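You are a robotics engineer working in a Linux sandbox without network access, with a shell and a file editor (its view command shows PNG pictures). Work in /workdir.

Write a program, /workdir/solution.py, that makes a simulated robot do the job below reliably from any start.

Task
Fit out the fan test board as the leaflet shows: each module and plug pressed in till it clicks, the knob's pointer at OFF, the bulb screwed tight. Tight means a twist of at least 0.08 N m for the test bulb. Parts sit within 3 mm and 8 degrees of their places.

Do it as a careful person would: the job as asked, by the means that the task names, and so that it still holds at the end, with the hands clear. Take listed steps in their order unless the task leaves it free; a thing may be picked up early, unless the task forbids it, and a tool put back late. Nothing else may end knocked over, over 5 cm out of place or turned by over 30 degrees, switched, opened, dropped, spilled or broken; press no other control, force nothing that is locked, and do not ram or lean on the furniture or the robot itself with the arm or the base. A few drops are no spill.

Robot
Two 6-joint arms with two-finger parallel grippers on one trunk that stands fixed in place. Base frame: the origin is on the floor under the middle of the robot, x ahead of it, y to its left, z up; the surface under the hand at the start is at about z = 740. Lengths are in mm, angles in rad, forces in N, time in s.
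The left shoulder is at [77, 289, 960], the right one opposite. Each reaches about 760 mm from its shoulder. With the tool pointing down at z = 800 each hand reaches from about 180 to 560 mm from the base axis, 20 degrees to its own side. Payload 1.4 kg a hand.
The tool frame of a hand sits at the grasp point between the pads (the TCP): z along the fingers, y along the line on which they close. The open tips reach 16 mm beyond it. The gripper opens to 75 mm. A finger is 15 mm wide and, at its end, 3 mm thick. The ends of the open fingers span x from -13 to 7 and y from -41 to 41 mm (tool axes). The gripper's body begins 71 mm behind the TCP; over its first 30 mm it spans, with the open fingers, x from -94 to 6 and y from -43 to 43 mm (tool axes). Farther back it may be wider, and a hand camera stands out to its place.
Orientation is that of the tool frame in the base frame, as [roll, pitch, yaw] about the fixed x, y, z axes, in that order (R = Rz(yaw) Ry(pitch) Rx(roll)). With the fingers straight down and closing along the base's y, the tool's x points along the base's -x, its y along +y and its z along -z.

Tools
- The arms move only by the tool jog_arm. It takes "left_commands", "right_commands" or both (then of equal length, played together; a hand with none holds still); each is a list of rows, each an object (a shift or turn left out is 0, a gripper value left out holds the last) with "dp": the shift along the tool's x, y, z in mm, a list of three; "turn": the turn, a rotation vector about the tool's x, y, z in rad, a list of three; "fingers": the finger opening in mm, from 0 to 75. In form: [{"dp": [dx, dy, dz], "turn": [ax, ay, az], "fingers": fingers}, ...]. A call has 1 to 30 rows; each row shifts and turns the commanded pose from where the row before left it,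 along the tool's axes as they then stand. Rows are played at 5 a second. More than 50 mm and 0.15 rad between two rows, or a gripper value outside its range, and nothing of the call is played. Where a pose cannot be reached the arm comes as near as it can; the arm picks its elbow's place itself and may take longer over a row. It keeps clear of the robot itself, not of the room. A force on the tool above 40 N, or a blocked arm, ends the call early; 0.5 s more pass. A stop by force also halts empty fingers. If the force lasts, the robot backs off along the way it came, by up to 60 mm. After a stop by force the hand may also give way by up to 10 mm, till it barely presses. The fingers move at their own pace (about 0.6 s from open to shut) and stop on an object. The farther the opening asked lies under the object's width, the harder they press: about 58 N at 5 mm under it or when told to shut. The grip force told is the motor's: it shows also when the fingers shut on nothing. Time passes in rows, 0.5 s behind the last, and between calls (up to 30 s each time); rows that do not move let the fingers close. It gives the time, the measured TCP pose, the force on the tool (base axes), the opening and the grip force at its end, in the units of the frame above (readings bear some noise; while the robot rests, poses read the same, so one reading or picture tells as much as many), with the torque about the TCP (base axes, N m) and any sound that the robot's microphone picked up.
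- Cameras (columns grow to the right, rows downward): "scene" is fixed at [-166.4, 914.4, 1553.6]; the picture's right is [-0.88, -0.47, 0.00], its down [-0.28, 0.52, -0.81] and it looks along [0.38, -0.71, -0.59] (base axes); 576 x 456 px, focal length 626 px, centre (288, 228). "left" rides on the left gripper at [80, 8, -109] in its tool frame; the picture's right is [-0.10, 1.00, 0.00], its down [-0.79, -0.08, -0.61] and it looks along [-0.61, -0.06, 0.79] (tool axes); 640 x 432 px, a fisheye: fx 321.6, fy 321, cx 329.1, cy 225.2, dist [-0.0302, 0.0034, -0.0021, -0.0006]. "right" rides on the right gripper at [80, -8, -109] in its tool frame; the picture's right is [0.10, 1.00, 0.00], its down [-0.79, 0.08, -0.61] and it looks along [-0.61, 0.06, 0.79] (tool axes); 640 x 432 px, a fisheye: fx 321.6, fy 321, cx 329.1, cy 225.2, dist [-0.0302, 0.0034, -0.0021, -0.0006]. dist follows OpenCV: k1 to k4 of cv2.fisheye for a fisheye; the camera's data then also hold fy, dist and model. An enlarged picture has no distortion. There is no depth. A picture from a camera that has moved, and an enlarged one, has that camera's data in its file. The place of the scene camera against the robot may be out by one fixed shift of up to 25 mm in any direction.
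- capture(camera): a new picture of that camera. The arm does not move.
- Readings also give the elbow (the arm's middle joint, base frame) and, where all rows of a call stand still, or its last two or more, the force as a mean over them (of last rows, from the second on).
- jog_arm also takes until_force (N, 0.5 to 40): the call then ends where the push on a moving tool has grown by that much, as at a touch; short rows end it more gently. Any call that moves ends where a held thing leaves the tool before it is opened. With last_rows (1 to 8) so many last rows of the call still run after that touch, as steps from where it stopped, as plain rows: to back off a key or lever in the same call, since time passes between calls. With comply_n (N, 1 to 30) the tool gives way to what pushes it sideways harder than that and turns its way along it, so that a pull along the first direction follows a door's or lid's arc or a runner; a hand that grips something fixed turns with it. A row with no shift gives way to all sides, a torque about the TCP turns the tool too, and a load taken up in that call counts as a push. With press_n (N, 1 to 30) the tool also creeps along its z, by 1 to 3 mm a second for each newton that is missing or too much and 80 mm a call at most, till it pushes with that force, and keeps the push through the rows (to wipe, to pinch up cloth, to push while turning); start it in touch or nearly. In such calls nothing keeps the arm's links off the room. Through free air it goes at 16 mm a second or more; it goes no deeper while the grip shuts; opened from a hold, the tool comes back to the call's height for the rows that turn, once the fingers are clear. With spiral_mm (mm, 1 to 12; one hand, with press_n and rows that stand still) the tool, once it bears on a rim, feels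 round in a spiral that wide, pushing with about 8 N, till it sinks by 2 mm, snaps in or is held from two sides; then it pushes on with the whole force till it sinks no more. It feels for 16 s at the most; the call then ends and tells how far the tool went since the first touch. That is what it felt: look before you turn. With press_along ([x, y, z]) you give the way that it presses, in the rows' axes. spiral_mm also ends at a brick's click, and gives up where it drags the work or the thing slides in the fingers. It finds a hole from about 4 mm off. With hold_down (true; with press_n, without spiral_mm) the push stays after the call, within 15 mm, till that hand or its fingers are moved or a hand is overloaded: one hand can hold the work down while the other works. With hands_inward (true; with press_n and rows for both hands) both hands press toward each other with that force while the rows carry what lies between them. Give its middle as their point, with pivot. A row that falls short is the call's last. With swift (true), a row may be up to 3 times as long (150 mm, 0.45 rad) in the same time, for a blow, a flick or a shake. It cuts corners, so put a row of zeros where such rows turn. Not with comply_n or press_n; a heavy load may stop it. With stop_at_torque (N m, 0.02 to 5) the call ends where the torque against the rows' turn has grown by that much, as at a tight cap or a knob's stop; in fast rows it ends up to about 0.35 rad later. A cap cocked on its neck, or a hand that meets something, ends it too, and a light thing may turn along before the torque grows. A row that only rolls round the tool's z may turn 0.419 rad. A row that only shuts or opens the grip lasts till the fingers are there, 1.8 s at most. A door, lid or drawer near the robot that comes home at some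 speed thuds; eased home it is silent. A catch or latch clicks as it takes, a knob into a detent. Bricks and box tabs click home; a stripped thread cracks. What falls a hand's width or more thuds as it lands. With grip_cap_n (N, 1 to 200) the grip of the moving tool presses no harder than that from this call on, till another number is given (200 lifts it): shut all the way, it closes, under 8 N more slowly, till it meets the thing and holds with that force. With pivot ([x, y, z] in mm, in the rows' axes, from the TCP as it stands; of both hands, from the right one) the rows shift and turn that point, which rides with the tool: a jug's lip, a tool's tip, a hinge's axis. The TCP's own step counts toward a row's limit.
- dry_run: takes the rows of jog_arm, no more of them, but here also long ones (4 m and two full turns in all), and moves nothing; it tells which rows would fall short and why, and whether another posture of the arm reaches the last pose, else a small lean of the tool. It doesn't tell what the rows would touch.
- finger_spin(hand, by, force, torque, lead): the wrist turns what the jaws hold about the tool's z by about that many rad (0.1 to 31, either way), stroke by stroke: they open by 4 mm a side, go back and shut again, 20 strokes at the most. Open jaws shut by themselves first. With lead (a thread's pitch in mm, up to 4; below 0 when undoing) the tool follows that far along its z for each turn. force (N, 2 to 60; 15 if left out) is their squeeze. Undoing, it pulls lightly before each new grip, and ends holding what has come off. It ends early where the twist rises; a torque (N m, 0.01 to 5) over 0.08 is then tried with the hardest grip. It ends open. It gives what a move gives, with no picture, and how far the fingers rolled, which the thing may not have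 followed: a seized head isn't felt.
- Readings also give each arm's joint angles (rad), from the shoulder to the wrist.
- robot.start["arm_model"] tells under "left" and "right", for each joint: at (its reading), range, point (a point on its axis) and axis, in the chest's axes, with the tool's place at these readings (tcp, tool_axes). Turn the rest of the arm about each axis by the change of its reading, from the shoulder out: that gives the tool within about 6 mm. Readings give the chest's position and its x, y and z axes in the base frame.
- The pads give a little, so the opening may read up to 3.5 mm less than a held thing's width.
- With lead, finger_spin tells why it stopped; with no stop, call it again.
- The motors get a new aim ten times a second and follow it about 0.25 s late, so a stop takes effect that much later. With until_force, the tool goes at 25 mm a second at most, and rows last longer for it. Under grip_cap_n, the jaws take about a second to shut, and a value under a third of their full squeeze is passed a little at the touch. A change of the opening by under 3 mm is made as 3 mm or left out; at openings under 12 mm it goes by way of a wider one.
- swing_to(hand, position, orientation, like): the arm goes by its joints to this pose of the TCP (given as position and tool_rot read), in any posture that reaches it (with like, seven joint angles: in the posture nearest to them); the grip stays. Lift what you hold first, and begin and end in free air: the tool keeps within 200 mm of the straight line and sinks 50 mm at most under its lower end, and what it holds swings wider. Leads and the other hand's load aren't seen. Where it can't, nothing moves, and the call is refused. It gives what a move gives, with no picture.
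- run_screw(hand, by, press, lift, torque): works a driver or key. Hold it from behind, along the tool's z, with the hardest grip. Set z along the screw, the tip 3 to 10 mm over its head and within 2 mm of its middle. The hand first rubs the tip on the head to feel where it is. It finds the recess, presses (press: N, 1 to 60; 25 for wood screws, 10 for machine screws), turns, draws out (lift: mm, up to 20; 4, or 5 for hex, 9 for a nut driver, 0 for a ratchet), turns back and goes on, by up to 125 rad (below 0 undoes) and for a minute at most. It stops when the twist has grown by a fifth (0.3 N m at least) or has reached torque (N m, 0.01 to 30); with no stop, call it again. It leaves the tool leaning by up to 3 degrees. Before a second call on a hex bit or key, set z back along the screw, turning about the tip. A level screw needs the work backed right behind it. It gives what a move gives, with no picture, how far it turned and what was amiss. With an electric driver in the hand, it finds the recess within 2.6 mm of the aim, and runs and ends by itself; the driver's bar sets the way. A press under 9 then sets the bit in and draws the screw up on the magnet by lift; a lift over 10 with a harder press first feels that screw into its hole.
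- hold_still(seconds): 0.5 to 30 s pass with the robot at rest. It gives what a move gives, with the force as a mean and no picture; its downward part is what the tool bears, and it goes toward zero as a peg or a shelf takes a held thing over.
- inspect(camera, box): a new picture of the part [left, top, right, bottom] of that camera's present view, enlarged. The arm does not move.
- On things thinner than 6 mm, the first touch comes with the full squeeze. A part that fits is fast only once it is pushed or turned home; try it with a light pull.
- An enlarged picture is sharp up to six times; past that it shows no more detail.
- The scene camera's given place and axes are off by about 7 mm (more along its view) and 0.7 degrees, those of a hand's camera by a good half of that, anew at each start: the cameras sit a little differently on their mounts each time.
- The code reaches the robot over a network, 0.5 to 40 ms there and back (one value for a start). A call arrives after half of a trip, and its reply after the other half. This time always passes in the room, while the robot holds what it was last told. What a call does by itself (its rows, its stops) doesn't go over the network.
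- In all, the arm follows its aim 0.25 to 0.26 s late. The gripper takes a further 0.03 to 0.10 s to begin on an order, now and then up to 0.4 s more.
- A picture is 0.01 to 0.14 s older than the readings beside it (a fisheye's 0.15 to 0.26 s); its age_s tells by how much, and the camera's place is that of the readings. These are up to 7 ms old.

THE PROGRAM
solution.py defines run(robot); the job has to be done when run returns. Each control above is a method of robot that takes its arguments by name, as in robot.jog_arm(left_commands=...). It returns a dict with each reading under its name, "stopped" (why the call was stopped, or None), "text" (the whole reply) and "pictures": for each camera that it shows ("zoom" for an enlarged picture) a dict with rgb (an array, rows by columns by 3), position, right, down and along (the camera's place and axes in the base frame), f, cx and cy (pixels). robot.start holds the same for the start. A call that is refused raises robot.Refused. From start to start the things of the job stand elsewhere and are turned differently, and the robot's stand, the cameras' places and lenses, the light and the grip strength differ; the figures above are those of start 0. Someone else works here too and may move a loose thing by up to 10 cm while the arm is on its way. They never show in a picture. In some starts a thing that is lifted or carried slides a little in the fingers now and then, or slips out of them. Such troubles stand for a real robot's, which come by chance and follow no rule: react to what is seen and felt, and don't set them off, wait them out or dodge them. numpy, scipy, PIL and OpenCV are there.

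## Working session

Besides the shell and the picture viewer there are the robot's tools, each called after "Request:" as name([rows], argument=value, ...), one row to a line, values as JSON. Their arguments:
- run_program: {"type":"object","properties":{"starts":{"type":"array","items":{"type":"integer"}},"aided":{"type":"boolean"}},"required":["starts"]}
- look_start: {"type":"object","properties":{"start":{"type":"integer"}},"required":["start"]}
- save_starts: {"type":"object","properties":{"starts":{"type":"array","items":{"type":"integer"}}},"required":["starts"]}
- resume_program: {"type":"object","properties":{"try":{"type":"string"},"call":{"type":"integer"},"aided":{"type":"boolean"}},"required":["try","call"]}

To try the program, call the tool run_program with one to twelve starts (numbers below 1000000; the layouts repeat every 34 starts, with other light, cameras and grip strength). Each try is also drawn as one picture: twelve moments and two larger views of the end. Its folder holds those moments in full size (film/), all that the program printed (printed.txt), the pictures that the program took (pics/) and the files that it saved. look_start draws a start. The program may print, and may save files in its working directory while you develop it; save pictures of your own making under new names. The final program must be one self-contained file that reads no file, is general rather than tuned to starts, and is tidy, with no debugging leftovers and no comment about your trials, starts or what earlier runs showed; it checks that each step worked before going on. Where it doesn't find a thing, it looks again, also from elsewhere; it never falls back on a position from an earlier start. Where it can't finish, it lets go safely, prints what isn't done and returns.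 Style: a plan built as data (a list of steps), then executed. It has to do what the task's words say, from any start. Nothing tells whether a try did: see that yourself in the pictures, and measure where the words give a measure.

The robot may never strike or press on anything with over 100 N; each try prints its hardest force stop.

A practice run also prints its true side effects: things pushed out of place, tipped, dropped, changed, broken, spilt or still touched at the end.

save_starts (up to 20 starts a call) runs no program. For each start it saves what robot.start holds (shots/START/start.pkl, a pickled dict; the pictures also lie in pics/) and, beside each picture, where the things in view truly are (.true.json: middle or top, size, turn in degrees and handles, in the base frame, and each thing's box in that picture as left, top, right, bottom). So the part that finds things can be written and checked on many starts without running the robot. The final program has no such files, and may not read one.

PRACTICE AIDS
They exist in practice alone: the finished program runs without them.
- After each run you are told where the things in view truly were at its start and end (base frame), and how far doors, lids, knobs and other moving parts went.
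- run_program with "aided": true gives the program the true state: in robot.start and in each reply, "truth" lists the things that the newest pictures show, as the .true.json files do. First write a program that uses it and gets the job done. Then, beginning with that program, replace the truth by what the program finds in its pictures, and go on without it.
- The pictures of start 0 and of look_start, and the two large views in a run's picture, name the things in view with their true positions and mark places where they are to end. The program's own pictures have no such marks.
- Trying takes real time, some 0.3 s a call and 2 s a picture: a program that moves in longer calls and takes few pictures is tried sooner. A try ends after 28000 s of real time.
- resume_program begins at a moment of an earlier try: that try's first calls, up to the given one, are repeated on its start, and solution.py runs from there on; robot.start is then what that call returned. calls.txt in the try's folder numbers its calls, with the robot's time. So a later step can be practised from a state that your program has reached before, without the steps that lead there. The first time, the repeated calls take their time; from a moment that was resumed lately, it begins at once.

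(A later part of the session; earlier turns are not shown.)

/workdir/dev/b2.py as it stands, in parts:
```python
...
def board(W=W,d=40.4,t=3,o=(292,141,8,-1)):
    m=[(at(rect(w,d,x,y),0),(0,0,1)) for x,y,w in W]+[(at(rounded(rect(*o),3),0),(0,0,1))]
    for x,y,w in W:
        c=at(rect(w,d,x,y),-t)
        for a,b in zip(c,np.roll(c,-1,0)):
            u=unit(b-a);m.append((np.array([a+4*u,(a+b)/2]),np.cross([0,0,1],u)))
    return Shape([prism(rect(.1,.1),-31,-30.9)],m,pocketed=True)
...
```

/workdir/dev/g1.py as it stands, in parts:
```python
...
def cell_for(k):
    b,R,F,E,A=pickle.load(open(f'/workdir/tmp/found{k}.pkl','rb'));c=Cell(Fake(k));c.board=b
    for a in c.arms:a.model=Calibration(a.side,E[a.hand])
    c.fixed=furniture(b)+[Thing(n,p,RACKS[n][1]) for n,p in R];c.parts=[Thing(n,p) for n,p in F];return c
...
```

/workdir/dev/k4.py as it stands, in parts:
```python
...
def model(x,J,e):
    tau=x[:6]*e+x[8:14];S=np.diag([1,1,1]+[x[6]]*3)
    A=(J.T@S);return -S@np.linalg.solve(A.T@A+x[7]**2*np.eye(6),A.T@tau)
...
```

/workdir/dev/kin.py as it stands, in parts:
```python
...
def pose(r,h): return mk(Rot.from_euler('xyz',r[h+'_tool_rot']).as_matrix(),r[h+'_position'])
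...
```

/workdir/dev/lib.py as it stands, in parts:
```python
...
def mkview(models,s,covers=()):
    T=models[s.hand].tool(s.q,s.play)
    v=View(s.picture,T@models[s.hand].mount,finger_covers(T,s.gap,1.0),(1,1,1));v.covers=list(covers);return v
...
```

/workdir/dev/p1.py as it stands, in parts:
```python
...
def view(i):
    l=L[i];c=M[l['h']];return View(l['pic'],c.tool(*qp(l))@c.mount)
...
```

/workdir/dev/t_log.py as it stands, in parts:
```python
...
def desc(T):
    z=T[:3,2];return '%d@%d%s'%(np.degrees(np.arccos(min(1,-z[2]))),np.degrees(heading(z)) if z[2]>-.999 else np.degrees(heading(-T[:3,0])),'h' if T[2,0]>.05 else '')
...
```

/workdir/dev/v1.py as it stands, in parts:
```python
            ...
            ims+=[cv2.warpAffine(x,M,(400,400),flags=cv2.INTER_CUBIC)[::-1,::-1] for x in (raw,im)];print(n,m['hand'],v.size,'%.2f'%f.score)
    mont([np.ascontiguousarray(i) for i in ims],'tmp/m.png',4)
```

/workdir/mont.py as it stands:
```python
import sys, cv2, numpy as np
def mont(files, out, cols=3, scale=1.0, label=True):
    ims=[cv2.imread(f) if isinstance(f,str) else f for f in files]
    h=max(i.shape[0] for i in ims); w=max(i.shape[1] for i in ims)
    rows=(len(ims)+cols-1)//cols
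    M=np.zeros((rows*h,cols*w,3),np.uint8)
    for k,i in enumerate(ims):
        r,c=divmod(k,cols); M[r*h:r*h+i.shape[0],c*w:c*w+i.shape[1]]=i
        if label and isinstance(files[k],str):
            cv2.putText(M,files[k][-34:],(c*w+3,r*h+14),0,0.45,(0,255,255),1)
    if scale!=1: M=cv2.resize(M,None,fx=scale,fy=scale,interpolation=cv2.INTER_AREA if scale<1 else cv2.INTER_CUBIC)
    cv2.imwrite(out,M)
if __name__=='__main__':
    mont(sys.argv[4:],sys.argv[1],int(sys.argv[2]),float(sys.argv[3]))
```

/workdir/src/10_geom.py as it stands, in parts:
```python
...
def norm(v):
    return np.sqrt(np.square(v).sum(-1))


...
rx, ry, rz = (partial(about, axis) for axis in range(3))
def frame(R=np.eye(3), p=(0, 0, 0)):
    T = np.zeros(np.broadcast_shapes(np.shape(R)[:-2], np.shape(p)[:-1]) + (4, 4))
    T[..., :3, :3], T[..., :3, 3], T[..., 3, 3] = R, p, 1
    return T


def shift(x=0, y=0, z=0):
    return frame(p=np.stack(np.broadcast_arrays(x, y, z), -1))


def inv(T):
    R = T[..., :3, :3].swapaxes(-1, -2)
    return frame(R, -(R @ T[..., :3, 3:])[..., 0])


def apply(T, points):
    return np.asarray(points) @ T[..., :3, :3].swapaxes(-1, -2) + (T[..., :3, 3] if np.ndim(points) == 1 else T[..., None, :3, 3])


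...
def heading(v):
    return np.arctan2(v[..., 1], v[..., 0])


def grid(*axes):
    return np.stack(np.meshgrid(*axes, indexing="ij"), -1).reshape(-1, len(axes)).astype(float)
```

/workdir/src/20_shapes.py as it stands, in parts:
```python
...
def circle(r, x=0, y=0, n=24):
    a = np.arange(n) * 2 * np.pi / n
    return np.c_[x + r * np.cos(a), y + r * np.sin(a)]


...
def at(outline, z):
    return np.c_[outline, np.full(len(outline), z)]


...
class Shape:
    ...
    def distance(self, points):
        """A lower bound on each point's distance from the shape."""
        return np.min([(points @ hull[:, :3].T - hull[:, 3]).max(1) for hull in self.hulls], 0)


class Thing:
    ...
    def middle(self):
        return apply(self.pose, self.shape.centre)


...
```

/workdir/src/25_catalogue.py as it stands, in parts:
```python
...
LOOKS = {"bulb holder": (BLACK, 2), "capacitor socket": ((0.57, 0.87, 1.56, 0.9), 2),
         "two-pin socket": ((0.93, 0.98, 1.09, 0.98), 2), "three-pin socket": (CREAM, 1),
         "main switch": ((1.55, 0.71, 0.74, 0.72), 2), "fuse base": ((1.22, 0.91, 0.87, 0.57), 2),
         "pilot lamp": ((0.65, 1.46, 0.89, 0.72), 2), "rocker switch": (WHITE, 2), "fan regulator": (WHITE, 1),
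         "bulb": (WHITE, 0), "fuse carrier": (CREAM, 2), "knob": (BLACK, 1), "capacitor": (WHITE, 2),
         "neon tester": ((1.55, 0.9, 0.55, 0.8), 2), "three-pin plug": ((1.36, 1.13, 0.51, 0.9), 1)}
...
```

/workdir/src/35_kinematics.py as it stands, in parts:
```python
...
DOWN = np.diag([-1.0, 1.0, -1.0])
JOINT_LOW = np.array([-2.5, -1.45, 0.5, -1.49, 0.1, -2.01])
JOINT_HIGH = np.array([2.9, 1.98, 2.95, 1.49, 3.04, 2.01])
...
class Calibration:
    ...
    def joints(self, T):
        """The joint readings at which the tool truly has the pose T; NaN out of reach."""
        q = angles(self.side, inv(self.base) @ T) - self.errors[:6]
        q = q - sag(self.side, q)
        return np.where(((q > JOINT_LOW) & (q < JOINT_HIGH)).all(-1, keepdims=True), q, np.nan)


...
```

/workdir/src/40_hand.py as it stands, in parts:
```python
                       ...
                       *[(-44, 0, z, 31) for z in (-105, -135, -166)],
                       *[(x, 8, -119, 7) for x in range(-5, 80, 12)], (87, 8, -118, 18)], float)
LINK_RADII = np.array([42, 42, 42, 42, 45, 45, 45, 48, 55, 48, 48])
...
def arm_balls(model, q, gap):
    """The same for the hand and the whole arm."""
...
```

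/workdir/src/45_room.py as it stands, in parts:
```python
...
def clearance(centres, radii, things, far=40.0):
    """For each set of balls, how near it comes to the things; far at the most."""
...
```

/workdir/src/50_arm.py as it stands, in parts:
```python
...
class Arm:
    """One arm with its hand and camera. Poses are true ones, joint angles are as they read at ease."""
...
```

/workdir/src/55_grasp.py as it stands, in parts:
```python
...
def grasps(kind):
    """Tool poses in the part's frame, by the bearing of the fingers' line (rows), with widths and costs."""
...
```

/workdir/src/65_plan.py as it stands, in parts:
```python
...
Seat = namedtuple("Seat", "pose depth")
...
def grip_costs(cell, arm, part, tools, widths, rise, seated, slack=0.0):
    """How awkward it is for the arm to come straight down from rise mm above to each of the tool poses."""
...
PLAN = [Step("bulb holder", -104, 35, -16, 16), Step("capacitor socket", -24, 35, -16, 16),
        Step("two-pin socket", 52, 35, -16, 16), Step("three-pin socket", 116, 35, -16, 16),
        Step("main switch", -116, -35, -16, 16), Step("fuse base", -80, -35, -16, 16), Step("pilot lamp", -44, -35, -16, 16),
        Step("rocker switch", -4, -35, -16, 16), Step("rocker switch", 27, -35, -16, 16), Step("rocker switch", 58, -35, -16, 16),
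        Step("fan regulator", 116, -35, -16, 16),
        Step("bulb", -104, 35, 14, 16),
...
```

```bash
cd /workdir; sed -i 's/models\[s.hand\].tool(s.q,s.play)/models[s.hand].tool(s.q)/' dev/lib.py; (python3 -m dev.g1 0 1 5 6 7 8 > tmp/g1a.txt &  python3 -m dev.g1 9 10 12 15 18 > tmp/g1b.txt; wait); cat tmp/g1a.txt tmp/g1b.txt | sed -E 's/\[[^]]*@[^]]*\]//g' | cut -c1-520
```

```text
0 [478.  24.] 34s bulb hold: L0.4 | capacitor: L0.8 | two-pin s: R0.7 | three-pin: L3.9 R0.6 | main swit: R3.6 L0.3 | fuse base: L0.3 | pilot lam: L0.5 | rocker sw: L0.5 | rocker sw: R0.6 | rocker sw: R2.1 | fan regul: L0.9 | bulb: R1.4 | fuse carr: FAIL | knob: L4.3 R0.3 | capacitor: R0.9 | capacitor: FAIL | neon test: R0.6 | three-pin: R0.6
1 [518. -27.] 25s bulb hold: L1.5 | capacitor: L5.3 L1.6 | two-pin s: R5.0 R0.7 | three-pin: L3.9 R0.6 | main swit: R3.7 L0.5 | fuse base: FAIL | pilot lam: R1.1 | rocker sw: R0.6 | rocker sw: R0.6 | rocker sw: R0.6 | fan regul: L3.6 R0.3 | bulb: R1.4 | fuse carr: R6.4 L2.2 | knob: R0.3 | capacitor: R2.0 | capacitor: R6.6 R2.7 | neon test: R0.6 | three-pin: R4.1 R0.5
5 [460.  77.] 111s bulb hold: L0.5 | capacitor: L0.5 | two-pin s: L0.7 | three-pin: R0.8 | main swit: L0.3 | fuse base: L0.5 | pilot lam: L0.3 | rocker sw: L0.3 | rocker sw: L0.8 | rocker sw: L3.7 L0.4 | fan regul: L0.6 | bulb: FAIL | fuse carr: R6.0 L2.0 | knob: R0.4 | capacitor: R3.2 | capacitor: R5.6 R1.6 | neon test: R0.7 | three-pin: R0.8
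6 [480. -17.] 17s bulb hold: FAIL | capacitor: FAIL | two-pin s: R0.6 | three-pin: L3.8 R0.5 | main swit: L0.4 | fuse base: L0.4 | pilot lam: L0.6 | rocker sw: R0.5 | rocker sw: R0.5 | rocker sw: R0.5 | fan regul: L3.6 R0.3 | bulb: R1.0 | fuse carr: R6.2 L2.2 | knob: R0.4 | capacitor: R6.0 R2.6 | capacitor: FAIL | neon test: R1.3 | three-pin: R0.7
7 [577.  34.] 81s bulb hold: L0.9 | capacitor: FAIL | two-pin s: FAIL | three-pin: FAIL | main swit: L0.7 | fuse base: L0.7 | pilot lam: R4.2 L0.8 | rocker sw: L0.7 | rocker sw: FAIL | rocker sw: R1.2 | fan regul: L4.0 R0.7 | bulb: R2.3 | fuse carr: L2.6 | knob: R0.6 | capacitor: FAIL | capacitor: FAIL | neon test: R1.6 | three-pin: R5.7 R1.1
8 [476.  30.] 10s bulb hold: L0.4 | capacitor: L0.8 | two-pin s: R0.9 | three-pin: L3.9 R0.6 | main swit: L0.5 | fuse base: L0.6 | pilot lam: L0.4 | rocker sw: L0.5 | rocker sw: L0.6 | rocker sw: R0.6 | fan regul: L0.9 | bulb: R1.4 | fuse carr: FAIL | knob: R0.3 | capacitor: R6.5 R2.8 | capacitor: FAIL | neon test: R1.5 | three-pin: R0.5
9 [476.  83.] 15s bulb hold: L0.4 | capacitor: FAIL | two-pin s: L0.7 | three-pin: L4.0 R0.7 | main swit: L0.3 | fuse base: L0.3 | pilot lam: R3.6 L0.3 | rocker sw: L0.4 | rocker sw: L0.6 | rocker sw: FAIL | fan regul: L0.6 | bulb: R1.8 | fuse carr: FAIL | knob: R0.5 | capacitor: FAIL | capacitor: FAIL | neon test: R2.1 | three-pin: L0.8
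10 [524.  85.] 39s bulb hold: L0.8 | capacitor: L1.0 | two-pin s: L4.8 L1.1 | three-pin: L4.7 R1.3 | main swit: L0.4 | fuse base: L0.4 | pilot lam: L0.6 | rocker sw: L0.5 | rocker sw: L0.6 | rocker sw: L0.8 | fan regul: L1.0 | bulb: R2.4 | fuse carr: R6.1 L2.1 | knob: R0.4 | capacitor: R5.1 L1.6 | capacitor: R6.2 L2.5 | neon test: R1.5 | three-pin: R4.4 R0.8
12 [521. -19.] 32s bulb hold: L0.6 | capacitor: FAIL | two-pin s: R0.8 | three-pin: L4.0 R0.7 | main swit: L0.5 | fuse base: L0.5 | pilot lam: L0.6 | rocker sw: R0.7 | rocker sw: L1.2 | rocker sw: R4.7 R0.5 | fan regul: R0.7 | bulb: R1.4 | fuse carr: R6.0 L2.2 | knob: R0.3 | capacitor: R5.1 R1.8 | capacitor: R5.4 R2.0 | neon test: R0.7 | three-pin: R4.8 R0.7
15 [578.  29.] 64s bulb hold: L0.9 | capacitor: FAIL | two-pin s: FAIL | three-pin: FAIL | main swit: R3.9 L0.6 | fuse base: L0.7 | pilot lam: FAIL | rocker sw: L1.0 | rocker sw: FAIL | rocker sw: FAIL | fan regul: R0.7 | bulb: R2.7 | fuse carr: R6.1 L2.1 | knob: R1.4 | capacitor: FAIL | capacitor: FAIL | neon test: R1.4 | three-pin: R4.5 R1.0
18 [474.   7.] 113s bulb hold: L0.4 | capacitor: FAIL | two-pin s: R0.6 | three-pin: R0.8 | main swit: L0.3 | fuse base: L0.6 | pilot lam: R4.3 L0.4 | rocker sw: L0.5 | rocker sw: L0.6 | rocker sw: L4.0 R0.4 | fan regul: L3.6 R0.3 | bulb: FAIL | fuse carr: R6.0 L2.1 | knob: R0.3 | capacitor: R2.9 | capacitor: R5.9 R2.5 | neon test: R0.5 | three-pin: R3.9 R0.4
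```

```bash
cd /workdir; cat > dev/g3.py <<'EOF'
from dev.g1 import *
def best(c,arm,part,T,widths,rise,seated):
    lean=np.arccos(np.clip(-T[...,2,2],-1,1));ok=(lean<1.25)&(abs(T[...,2,1])<(.05 if seated else .36))&np.isfinite(widths)
    T=T[ok];w=widths[ok]
    if not len(T): return 'nocand'
    q=arm.model.joints(T);qa=arm.model.joints(shift(z=rise)@T);g=np.isfinite(q).all(1);g2=g&np.isfinite(qa).all(1)
    if not g2.any():return 'ik%d/0'%g.sum()
    T,w,q=T[g2],w[g2],q[g2];C,r=arm_balls(arm.model,q,w+(4 if seated else 8));th=[t for t in c.fixed+c.parts if t is not part]
    F=np.array([clearance(C[:,r==0],0,[t]) for t in th]);B=np.array([clearance(C[:,r>0],r[r>0],[t]) for t in th])
    i=np.argmax(np.minimum(F.min(0),B.min(0)-2))
    return '%s f%.1f %s b%.0f %s'%(desc(T[i]),F[:,i].min(),th[F[:,i].argmin()].kind[:9],B[:,i].min(),th[B[:,i].argmin()].kind[:7])
if __name__=='__main__':
  for k in [int(a) for a in sys.argv[1:]]:
    c=cell_for(k);done=[];print('==',k,c.board[:2,3].round())
    for s in PLAN:
        seat=Seat(c.board@shift(s.x,s.y,s.z),s.depth)
        for part in [p for p in c.parts if p.kind==s.kind and p not in done][:1]:
            tools,widths,costs=grasps(part.kind);widths=np.where(np.isfinite(costs),widths,np.inf)
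            P=[np.isfinite(grip_costs(c,a,part,part.pose@tools,widths,45,False)).sum() for a in c.arms]
            S=[np.isfinite(grip_costs(c,a,part,seat.pose@tools,widths,seat.depth+22,True)).sum() for a in c.arms]
            loc=inv(c.board)@part.pose
            if not sum(P): print(' PICK',s.kind,apply(inv(c.board),part.middle)[:2].round(),'yaw %.0f up %.1f'%(np.degrees(heading(loc[:3,0])),loc[2,2]),'|',' | '.join(best(c,a,part,part.pose@tools,widths,45,False) for a in c.arms))
            if not sum(S): print(' SEAT',s.kind,'|',' | '.join(best(c,a,part,seat.pose@tools,widths,seat.depth+22,True) for a in c.arms))
            part.pose=seat.pose;done.append(part)
EOF
python3 -m dev.g3 0 1 5 6 7 8 9 10 12 15 18
```

```text
== 0 [478.  24.]
 PICK fuse carrier [ -22. -102.] yaw -99 up 0.1 | 38@-26 f-0.7 board b39 table | 9@-9h f1.9 board b40 beam
 PICK capacitor [-8. 90.] yaw 62 up 0.0 | ik0/0 | 31@46 f-9.7 board b-4 capacit
== 1 [518. -27.]
 PICK fuse base [-35.  96.] yaw -100 up 1.0 | 37@-8 f-0.5 board b14 bulb ho | 44@-8 f-2.0 board b-2 board
== 5 [460.  77.]
== 6 [480. -17.]
 PICK bulb holder [-243.  273.] yaw -158 up 1.0 | 60@-38 f0.6 leaflet b9 table | ik0/0
 PICK capacitor socket [-202.   90.] yaw 166 up 1.0 | ik24/0 | 65@76 f8.1 board b-20 table
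 PICK capacitor [89. 97.] yaw -67 up 0.0 | 48@-52 f-11.2 board b-22 capacit | 19@-34 f-1.7 board b22 capacit
== 7 [577.  34.]
 SEAT capacitor socket | 67@-89 f1.3 board b0 table | ik0/0
 SEAT two-pin socket | 59@0 f1.1 board b20 table | 37@0 f1.3 board b40 beam
 SEAT three-pin socket | 59@0 f1.1 board b2 main sw | 29@0 f1.6 board b40 beam
 SEAT rocker switch | 22@-89h f2.0 rocker sw b18 bulb ho | 22@90h f2.1 board b35 three-p
 PICK capacitor [ 40. 104.] yaw -89 up 0.0 | ik0/0 | ik0/0
== 8 [476.  30.]
 PICK fuse carrier [-38. 102.] yaw 102 up -0.1 | 37@10 f0.6 board b-11 rocker  | 52@11 f-9.1 board b-34 board
 PICK capacitor [377.  58.] yaw -111 up 0.1 | ik0/0 | 51@35 f0.0 three-pin b8 table
== 9 [476.  83.]
 PICK capacitor socket [-122.   97.] yaw -164 up 1.0 | 13@-75 f-7.0 board b24 bulb ho | ik0/0
 PICK rocker switch [63. 93.] yaw 108 up 1.0 | 33@16 f-3.3 board b26 board | 33@16 f-3.3 board b26 board
 PICK fuse carrier [ 399. -102.] yaw 75 up -0.1 | ik0/0 | 41@5 f1.4 table b32 table
 PICK capacitor [343. -85.] yaw -67 up 0.0 | 48@-59 f-1.6 long rack b19 table | 48@-59 f-1.6 long rack b16 table
 PICK capacitor [344.  13.] yaw -113 up 0.0 | ik0/0 | 34@98 f-2.1 long rack b2 wall
== 10 [524.  85.]
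== 12 [521. -19.]
 SEAT capacitor socket | 22@-89h f2.1 board b14 bulb ho | 45@90 f1.1 board b21 board
== 15 [578.  29.]
 SEAT capacitor socket | ik0/0 | ik0/0
 PICK two-pin socket [350. 165.] yaw 145 up 1.0 | ik0/0 | 59@-34 f-7.7 bulb b-23 short r
 SEAT two-pin socket | 59@0 f1.1 board b5 fuse ca | 37@0 f1.3 board b40 beam
 SEAT three-pin socket | 59@0 f1.1 board b9 rocker  | 29@0 f1.6 board b40 beam
 PICK pilot lamp [ 12. 104.] yaw 169 up 1.0 | 52@-10 f-1.3 two-pin s b-24 board | 67@-10 f-6.8 board b-24 table
 SEAT rocker switch | 22@-90h f2.0 rocker sw b18 bulb ho | 22@89h f2.1 board b35 three-p
 PICK rocker switch [-135.  102.] yaw -120 up 1.0 | 38@-31 f-0.3 bulb hold b14 bulb ho | ik0/0
 PICK capacitor [154. 116.] yaw -150 up -0.0 | ik0/0 | 45@35 f-2.0 board b-0 long ra
== 18 [474.   7.]
 PICK capacitor socket [-266.  171.] yaw 152 up 1.0 | 59@59 f-10.0 leaflet b-4 table | ik0/0
```

```bash
cd /workdir; cat > dev/g4.py <<'EOF'
from dev.g1 import *
def plan_view(c,title='',hand=None,sc=.62):
    im=np.full((int(600*sc),int(900*sc),3),255,np.uint8)
    px=lambda P:(np.c_[apply(inv(c.board),P)[:,0]+370,330-apply(inv(c.board),P)[:,1]]*sc).astype(np.int32)
    for t in c.fixed+c.parts:
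        if t.kind in('table',):continue
        col=(200,200,200) if t in c.fixed else tuple(int(x) for x in np.clip(np.array(LOOKS[t.kind][0][:3][::-1])*LOOKS[t.kind][0][3]*140,0,255))
        h=cv2.convexHull(px(apply(t.pose,t.shape.corners)));cv2.fillConvexPoly(im,h,col);cv2.polylines(im,[h],True,(0,0,0))
    for t in c.parts:
        u=px(t.middle[None])[0];cv2.putText(im,''.join(w[0] for w in t.kind.replace('-',' ').split()) if ' ' in t.kind else t.kind[:3],(int(u[0])+8,int(u[1])-8),0,.4,(0,0,200))
    for s in(1,-1):
        for r in(480,600): cv2.polylines(im,[px(at(circle(r,60,300*s,90),740))],True,(0,180,0) if s>0 else (255,100,0))
    cv2.putText(im,title,(5,18),0,.6,(0,0,0));return im
if __name__=='__main__':
    mont([plan_view(cell_for(int(k)),k) for k in sys.argv[1:]],'tmp/m.png',3)
EOF
python3 -m dev.g4 0 1 5 6 7 8 9 10 12 15 18
```

```text
(no output)
```

View /workdir/tmp/m.png

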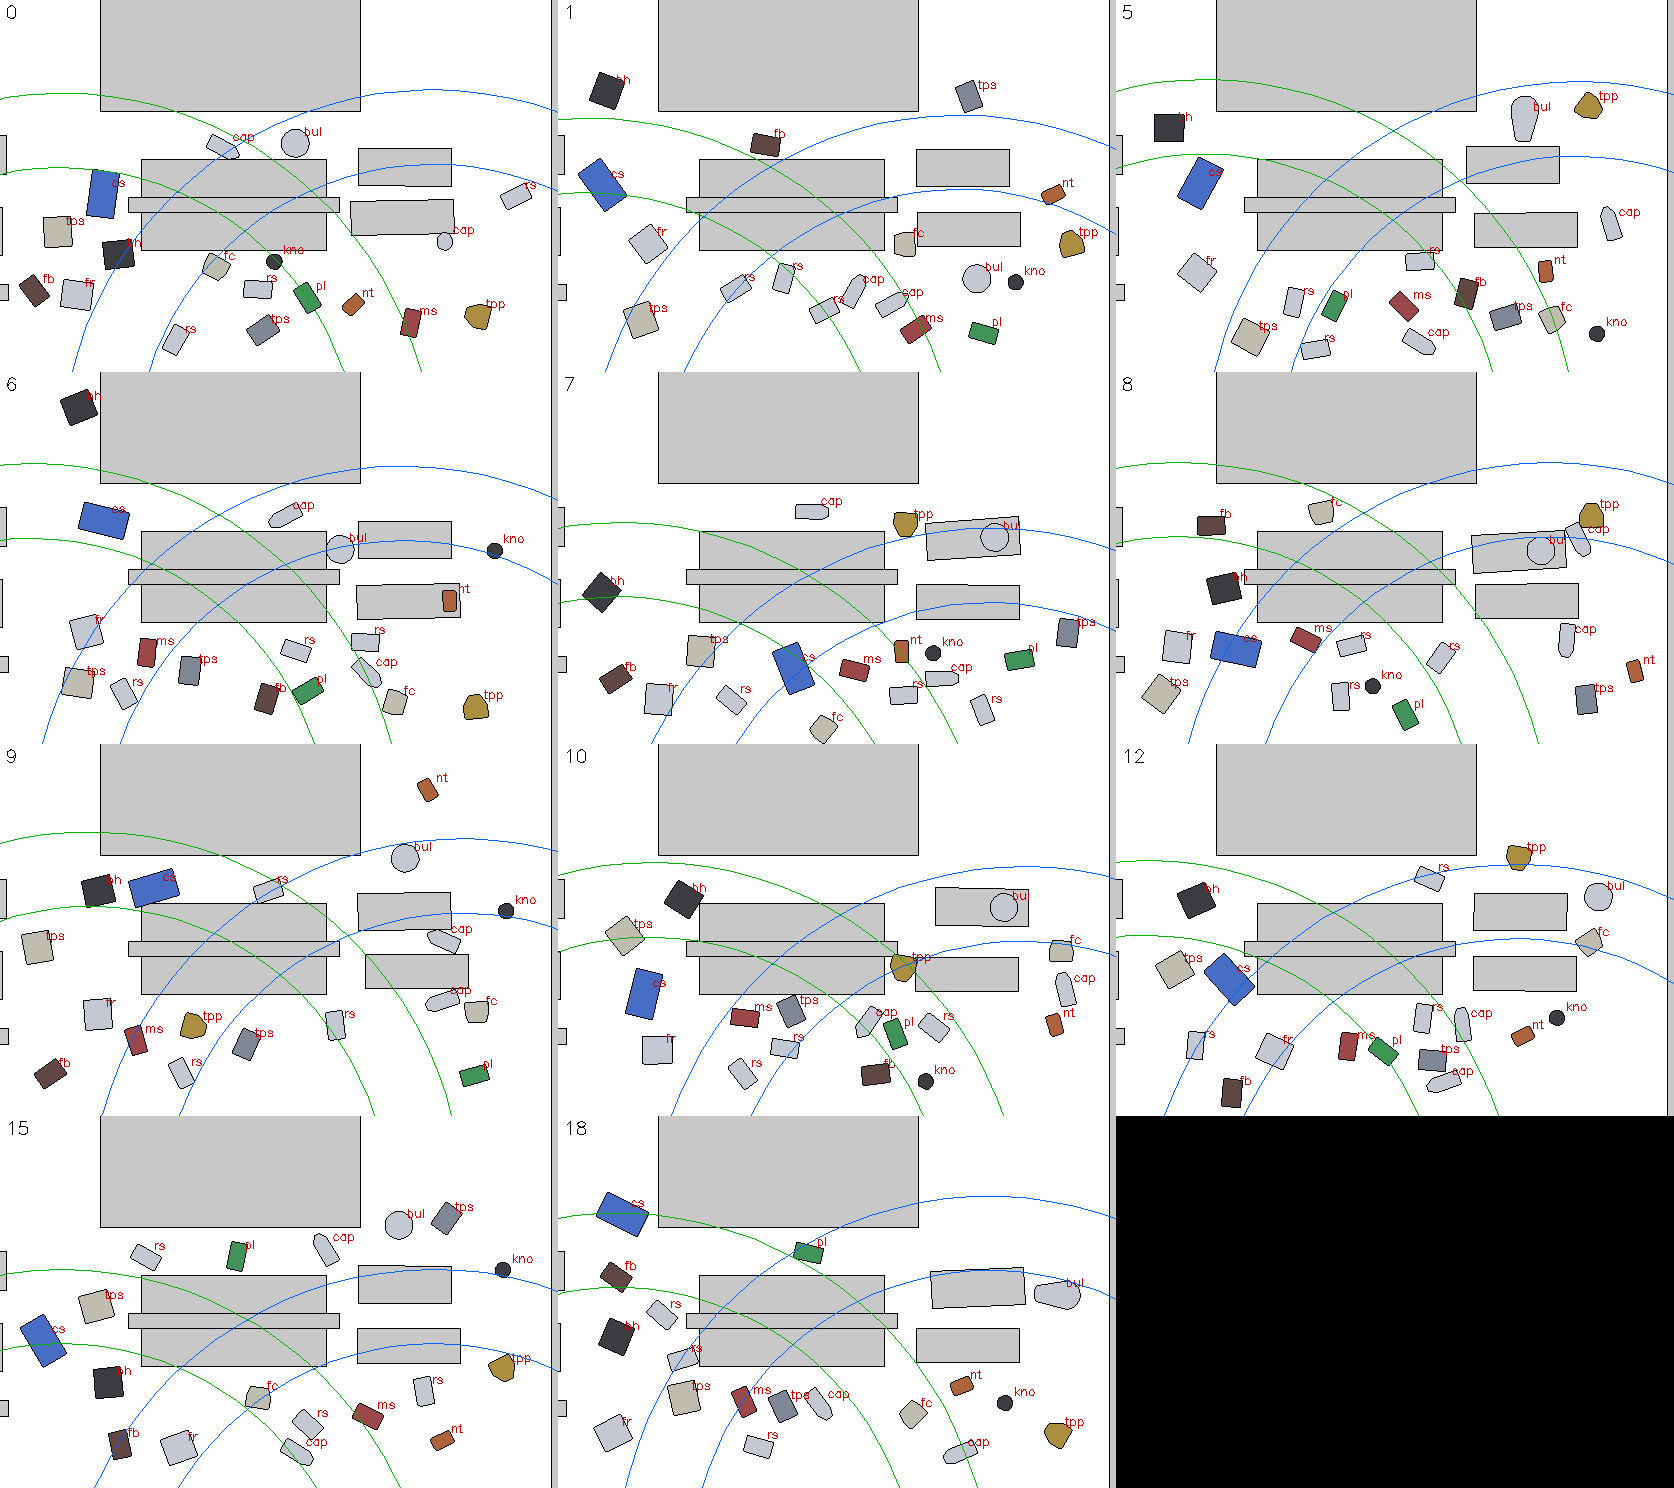

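```bash
cd /workdir
sed -i 's/(87, 8, -118, 18)\]/(87, 8, -118, 14.5)]/' src/40_hand.py
cat > dev/n1.py <<'EOF'
from dev.g4 import *
@cache
def surface(shape):
    """Points spread over a shape, with their normals."""
    points, normals = [], []
    for hull in shape.hulls:
        near = grid(*[np.arange(a + 0.4, b, 2.6) for a, b in zip(shape.low, shape.high)])
        near = np.vstack([near, shape.corners])
        depth = near @ hull[:, :3].T - hull[:, 3]
        face, depth = hull[depth.argmax(1), :3], depth.max(1)
        on = near - face * depth[:, None]
        keep = (depth > -2.4) & (depth < 0.3) & (shape.distance(on) > -0.15)
        points.append(on[keep]), normals.append(face[keep])
    points, normals = np.vstack(points), np.vstack(normals)
    index = np.unique(np.c_[points / 2.4, normals].round(), axis=0, return_index=True)[1]
    return np.float32(points[index]), np.float32(normals[index])

def pinch(part, tools):
    points, normals = surface(part.shape)
    back = np.float32(inv(tools) @ part.pose)
    x, y, z = (back[:, k, :3] @ points.T + back[:, k, 3:] for k in range(3))
    facing = back[:, 1, :3] @ normals.T
    inside = np.minimum(np.minimum(16 - z, 6.5 - x), (x + 6.5 + 0.93 * (16 - z)) * 0.73)
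    ends, depths, places = [], [], []
    for s in (1, -1):
        end = np.where(inside > -1.5, s * y, -99).max(1)
        firm = np.minimum(np.minimum(np.minimum(inside, z + 18), 4.5), np.minimum(40 * (s * facing - 0.84), 2 * (s * y - end[:, None]) + 7))
        w = np.maximum(firm - firm.max(1, keepdims=True) + 1, 0)
        ends.append(end), depths.append(firm.max(1)), places.append(np.c_[(w * x).sum(1), (w * z).sum(1)] / w.sum(1)[:, None])
    width = ends[0] + ends[1]
    hold = np.minimum(np.minimum(*depths), 9 - 18 * norm(places[0] - places[1]) / np.maximum(width, 8))
    return (ends[0] - ends[1]) / 2, width, hold

def evolve(rng, score, seeds, spread, rounds=6, keep=60, brood=12):
    merits = score(seeds)
    for k in range(rounds):
        best = np.argsort(-merits)[:keep]
        young = np.repeat(seeds[best], brood, 0)
        young = young + rng.normal(size=young.shape) * spread * 0.75 ** k
        seeds, merits = np.vstack([seeds[best], young]), np.r_[merits[best], score(young)]
    return seeds[merits.argmax()], merits.max()

def fetch_grip(cell, arm, part, things, detail=False):
    def poses(x):
        return frame(rz(x[:, 3]) @ ry(-x[:, 4]) @ DOWN @ rz(x[:, 5]), part.middle + x[:, :3]) @ shift(z=-12)
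    def score(x, full=False):
        tools, merit = poses(x), np.full(len(x), -np.inf)
        ok = np.flatnonzero(np.isfinite(arm.model.joints(tools)).all(1))
        aside, width, hold = pinch(part, tools[ok])
        tools = tools[ok] @ shift(y=np.clip(aside, -40, 40))
        q, above = arm.model.joints(np.array([tools, shift(z=40) @ tools]))
        spare = np.minimum(np.minimum(q, above) - JOINT_LOW, JOINT_HIGH - np.maximum(q, above)).min(1)
        good = (spare > 0) & (hold > -8)
        ok, q, tools, width, hold, spare = (a[good] for a in (ok, q, tools, width, hold, spare))
        if not len(ok): return merit
        centres, radii = arm_balls(arm.model, q, width + 5)
        fingers = clearance(centres[:, radii == 0], 0, things, 8)
        body = clearance(centres[:, radii > 0], radii[radii > 0], things + [part], 12)
        margins = np.c_[hold - 2, fingers, 0.6 * (body - 1), 60 * spare, (72 - width) / 2]
        merit[ok] = -np.log(np.exp(-1.5 * margins).sum(1)) / 1.5
        return (tools[0], width[0], margins[0]) if full else merit
    n = 9000
    seeds = np.c_[apply(part.pose, surface(part.shape)[0][cell.rng.integers(len(surface(part.shape)[0]), size=n)]) - part.middle,
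                  cell.rng.uniform([-np.pi, 0, -np.pi], [np.pi, 1.25, np.pi], (n, 3))]
    bearing = heading(part.middle - [60, 300 * arm.side, 0])
    seeds[:, 3] = bearing + cell.rng.normal(0, 0.8, n); seeds[:, 5] = cell.rng.normal(0, 1.0, n)
    x, merit = evolve(cell.rng, score, seeds, np.array([4, 4, 3, .15, .1, .15]), 8)
    return (merit, *score(x[None], True)) if np.isfinite(merit) else (merit, None, None, None)
def tell(r):
    if r[1] is None: return '-'
    return '%.1f %s roll %.0f w%.0f %s'%(r[0],desc(r[1]),np.degrees(np.arcsin(r[1][2,1])),r[2],r[3].round(1))
if __name__=='__main__':
  for k in [int(a) for a in sys.argv[1:]]:
    c=cell_for(k);print('==',k,c.board[:2,3].round());hard=[];done=[];P0=[p.pose for p in c.parts]
    for s in PLAN:
        part=[p for p in c.parts if p.kind==s.kind and p not in done][0]
        tools,widths,costs=grasps(part.kind);widths=np.where(np.isfinite(costs),widths,np.inf)
        if not sum(np.isfinite(grip_costs(c,a,part,part.pose@tools,widths,45,False)).sum() for a in c.arms):
            t=time.time();late=max((fetch_grip(c,a,part,[t for t in c.fixed+c.parts if t is not part]) for a in c.arms),key=lambda r:r[0])
            print(' ',part.kind[:11],apply(inv(c.board),part.middle)[:2].round(),tell(late),'%.1fs'%(time.time()-t))
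            if late[0]<1.2: print('       bare:',tell(max((fetch_grip(c,a,part,c.fixed) for a in c.arms),key=lambda r:r[0])))
        part.pose=c.board@shift(s.x,s.y,s.z);done.append(part)
EOF
(python3 -m dev.n1 0 1 5 6 7 8 > tmp/g1a.txt &  python3 -m dev.n1 9 10 12 15 18 > tmp/g1b.txt; wait); cat tmp/g1a.txt tmp/g1b.txt
```

```text
== 0 [478.  24.]
  fuse carrie [ -22. -102.] 2.5 1@-129 roll 2 w21 [ 2.5  7.   6.6 31.9 25.3] 21.4s
  capacitor [-8. 90.] 2.2 25@-41 roll -8 w43 [ 2.5  3.   4.8  9.  14.4] 14.7s
== 1 [518. -27.]
  fuse base [-35.  96.] 2.5 41@-8 roll 0 w44 [ 2.5  8.   6.6 14.4 13.8] 11.6s
== 5 [460.  77.]
== 6 [480. -17.]
  bulb holder [-243.  273.] 2.5 62@-35 roll -1 w36 [ 2.5  8.   6.6 19.  18. ] 3.9s
  capacitor s [-202.   90.] 2.5 6@46 roll -3 w44 [ 2.5  8.   6.6 16.6 13.8] 9.5s
  capacitor [89. 97.] 2.5 12@17 roll 12 w24 [ 2.5  6.   6.6 12.8 24. ] 14.0s
== 7 [577.  34.]
  capacitor [ 40. 104.] -3.6 53@55 roll 4 w22 [-3.5 -2.   5.4  0.1 24.8] 10.1s
       bare: -2.6 46@-17 roll -16 w43 [-2.2 -1.  -1.8  0.1 14.4]
== 8 [476.  30.]
  fuse carrie [-38. 102.] 2.5 28@10 roll 0 w38 [ 2.5  6.   6.6 19.  16.9] 12.2s
  capacitor [377.  58.] 2.5 32@31 roll 1 w24 [ 2.5  7.   6.6 69.  23.9] 4.5s
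== 9 [476.  83.]
  capacitor s [-122.   97.] 2.2 7@-10 roll -8 w47 [ 2.5  3.   6.6 20.7 12.4] 12.2s
  rocker swit [63. 93.] 2.5 32@34 roll 12 w46 [ 2.5  8.   6.6 15.  13.2] 16.1s
  fuse carrie [ 399. -102.] 2.5 2@57 roll 1 w41 [ 2.5  8.   6.6 45.1 15.5] 11.5s
  capacitor [343. -85.] 2.5 11@-7 roll -5 w53 [ 2.5  7.   6.6 51.7  9.3] 13.0s
  capacitor [344.  13.] 2.5 12@-4 roll 0 w46 [ 2.5  6.   6.6 46.9 13.1] 12.2s
== 10 [524.  85.]
== 12 [521. -19.]
== 15 [578.  29.]
  two-pin soc [350. 165.] 2.5 49@-21 roll 9 w33 [ 2.5  8.   6.6 23.1 19.4] 4.3s
  pilot lamp [ 12. 104.] 0.5 47@-30 roll -24 w25 [ 0.6  3.   2.4  2.7 23.6] 9.3s
       bare: 0.5 47@-31 roll -24 w25 [ 0.6  3.   2.4  2.6 23.6]
  rocker swit [-135.  102.] 2.5 38@-4 roll -2 w49 [ 2.5  8.   6.6 14.9 11.3] 8.8s
  capacitor [154. 116.] 2.5 43@24 roll -0 w25 [ 2.5  7.   6.6  8.8 23.4] 7.3s
== 18 [474.   7.]
  capacitor s [-266.  171.] 2.5 39@44 roll -13 w45 [ 2.5  8.   6.6 20.8 13.7] 4.7s
```

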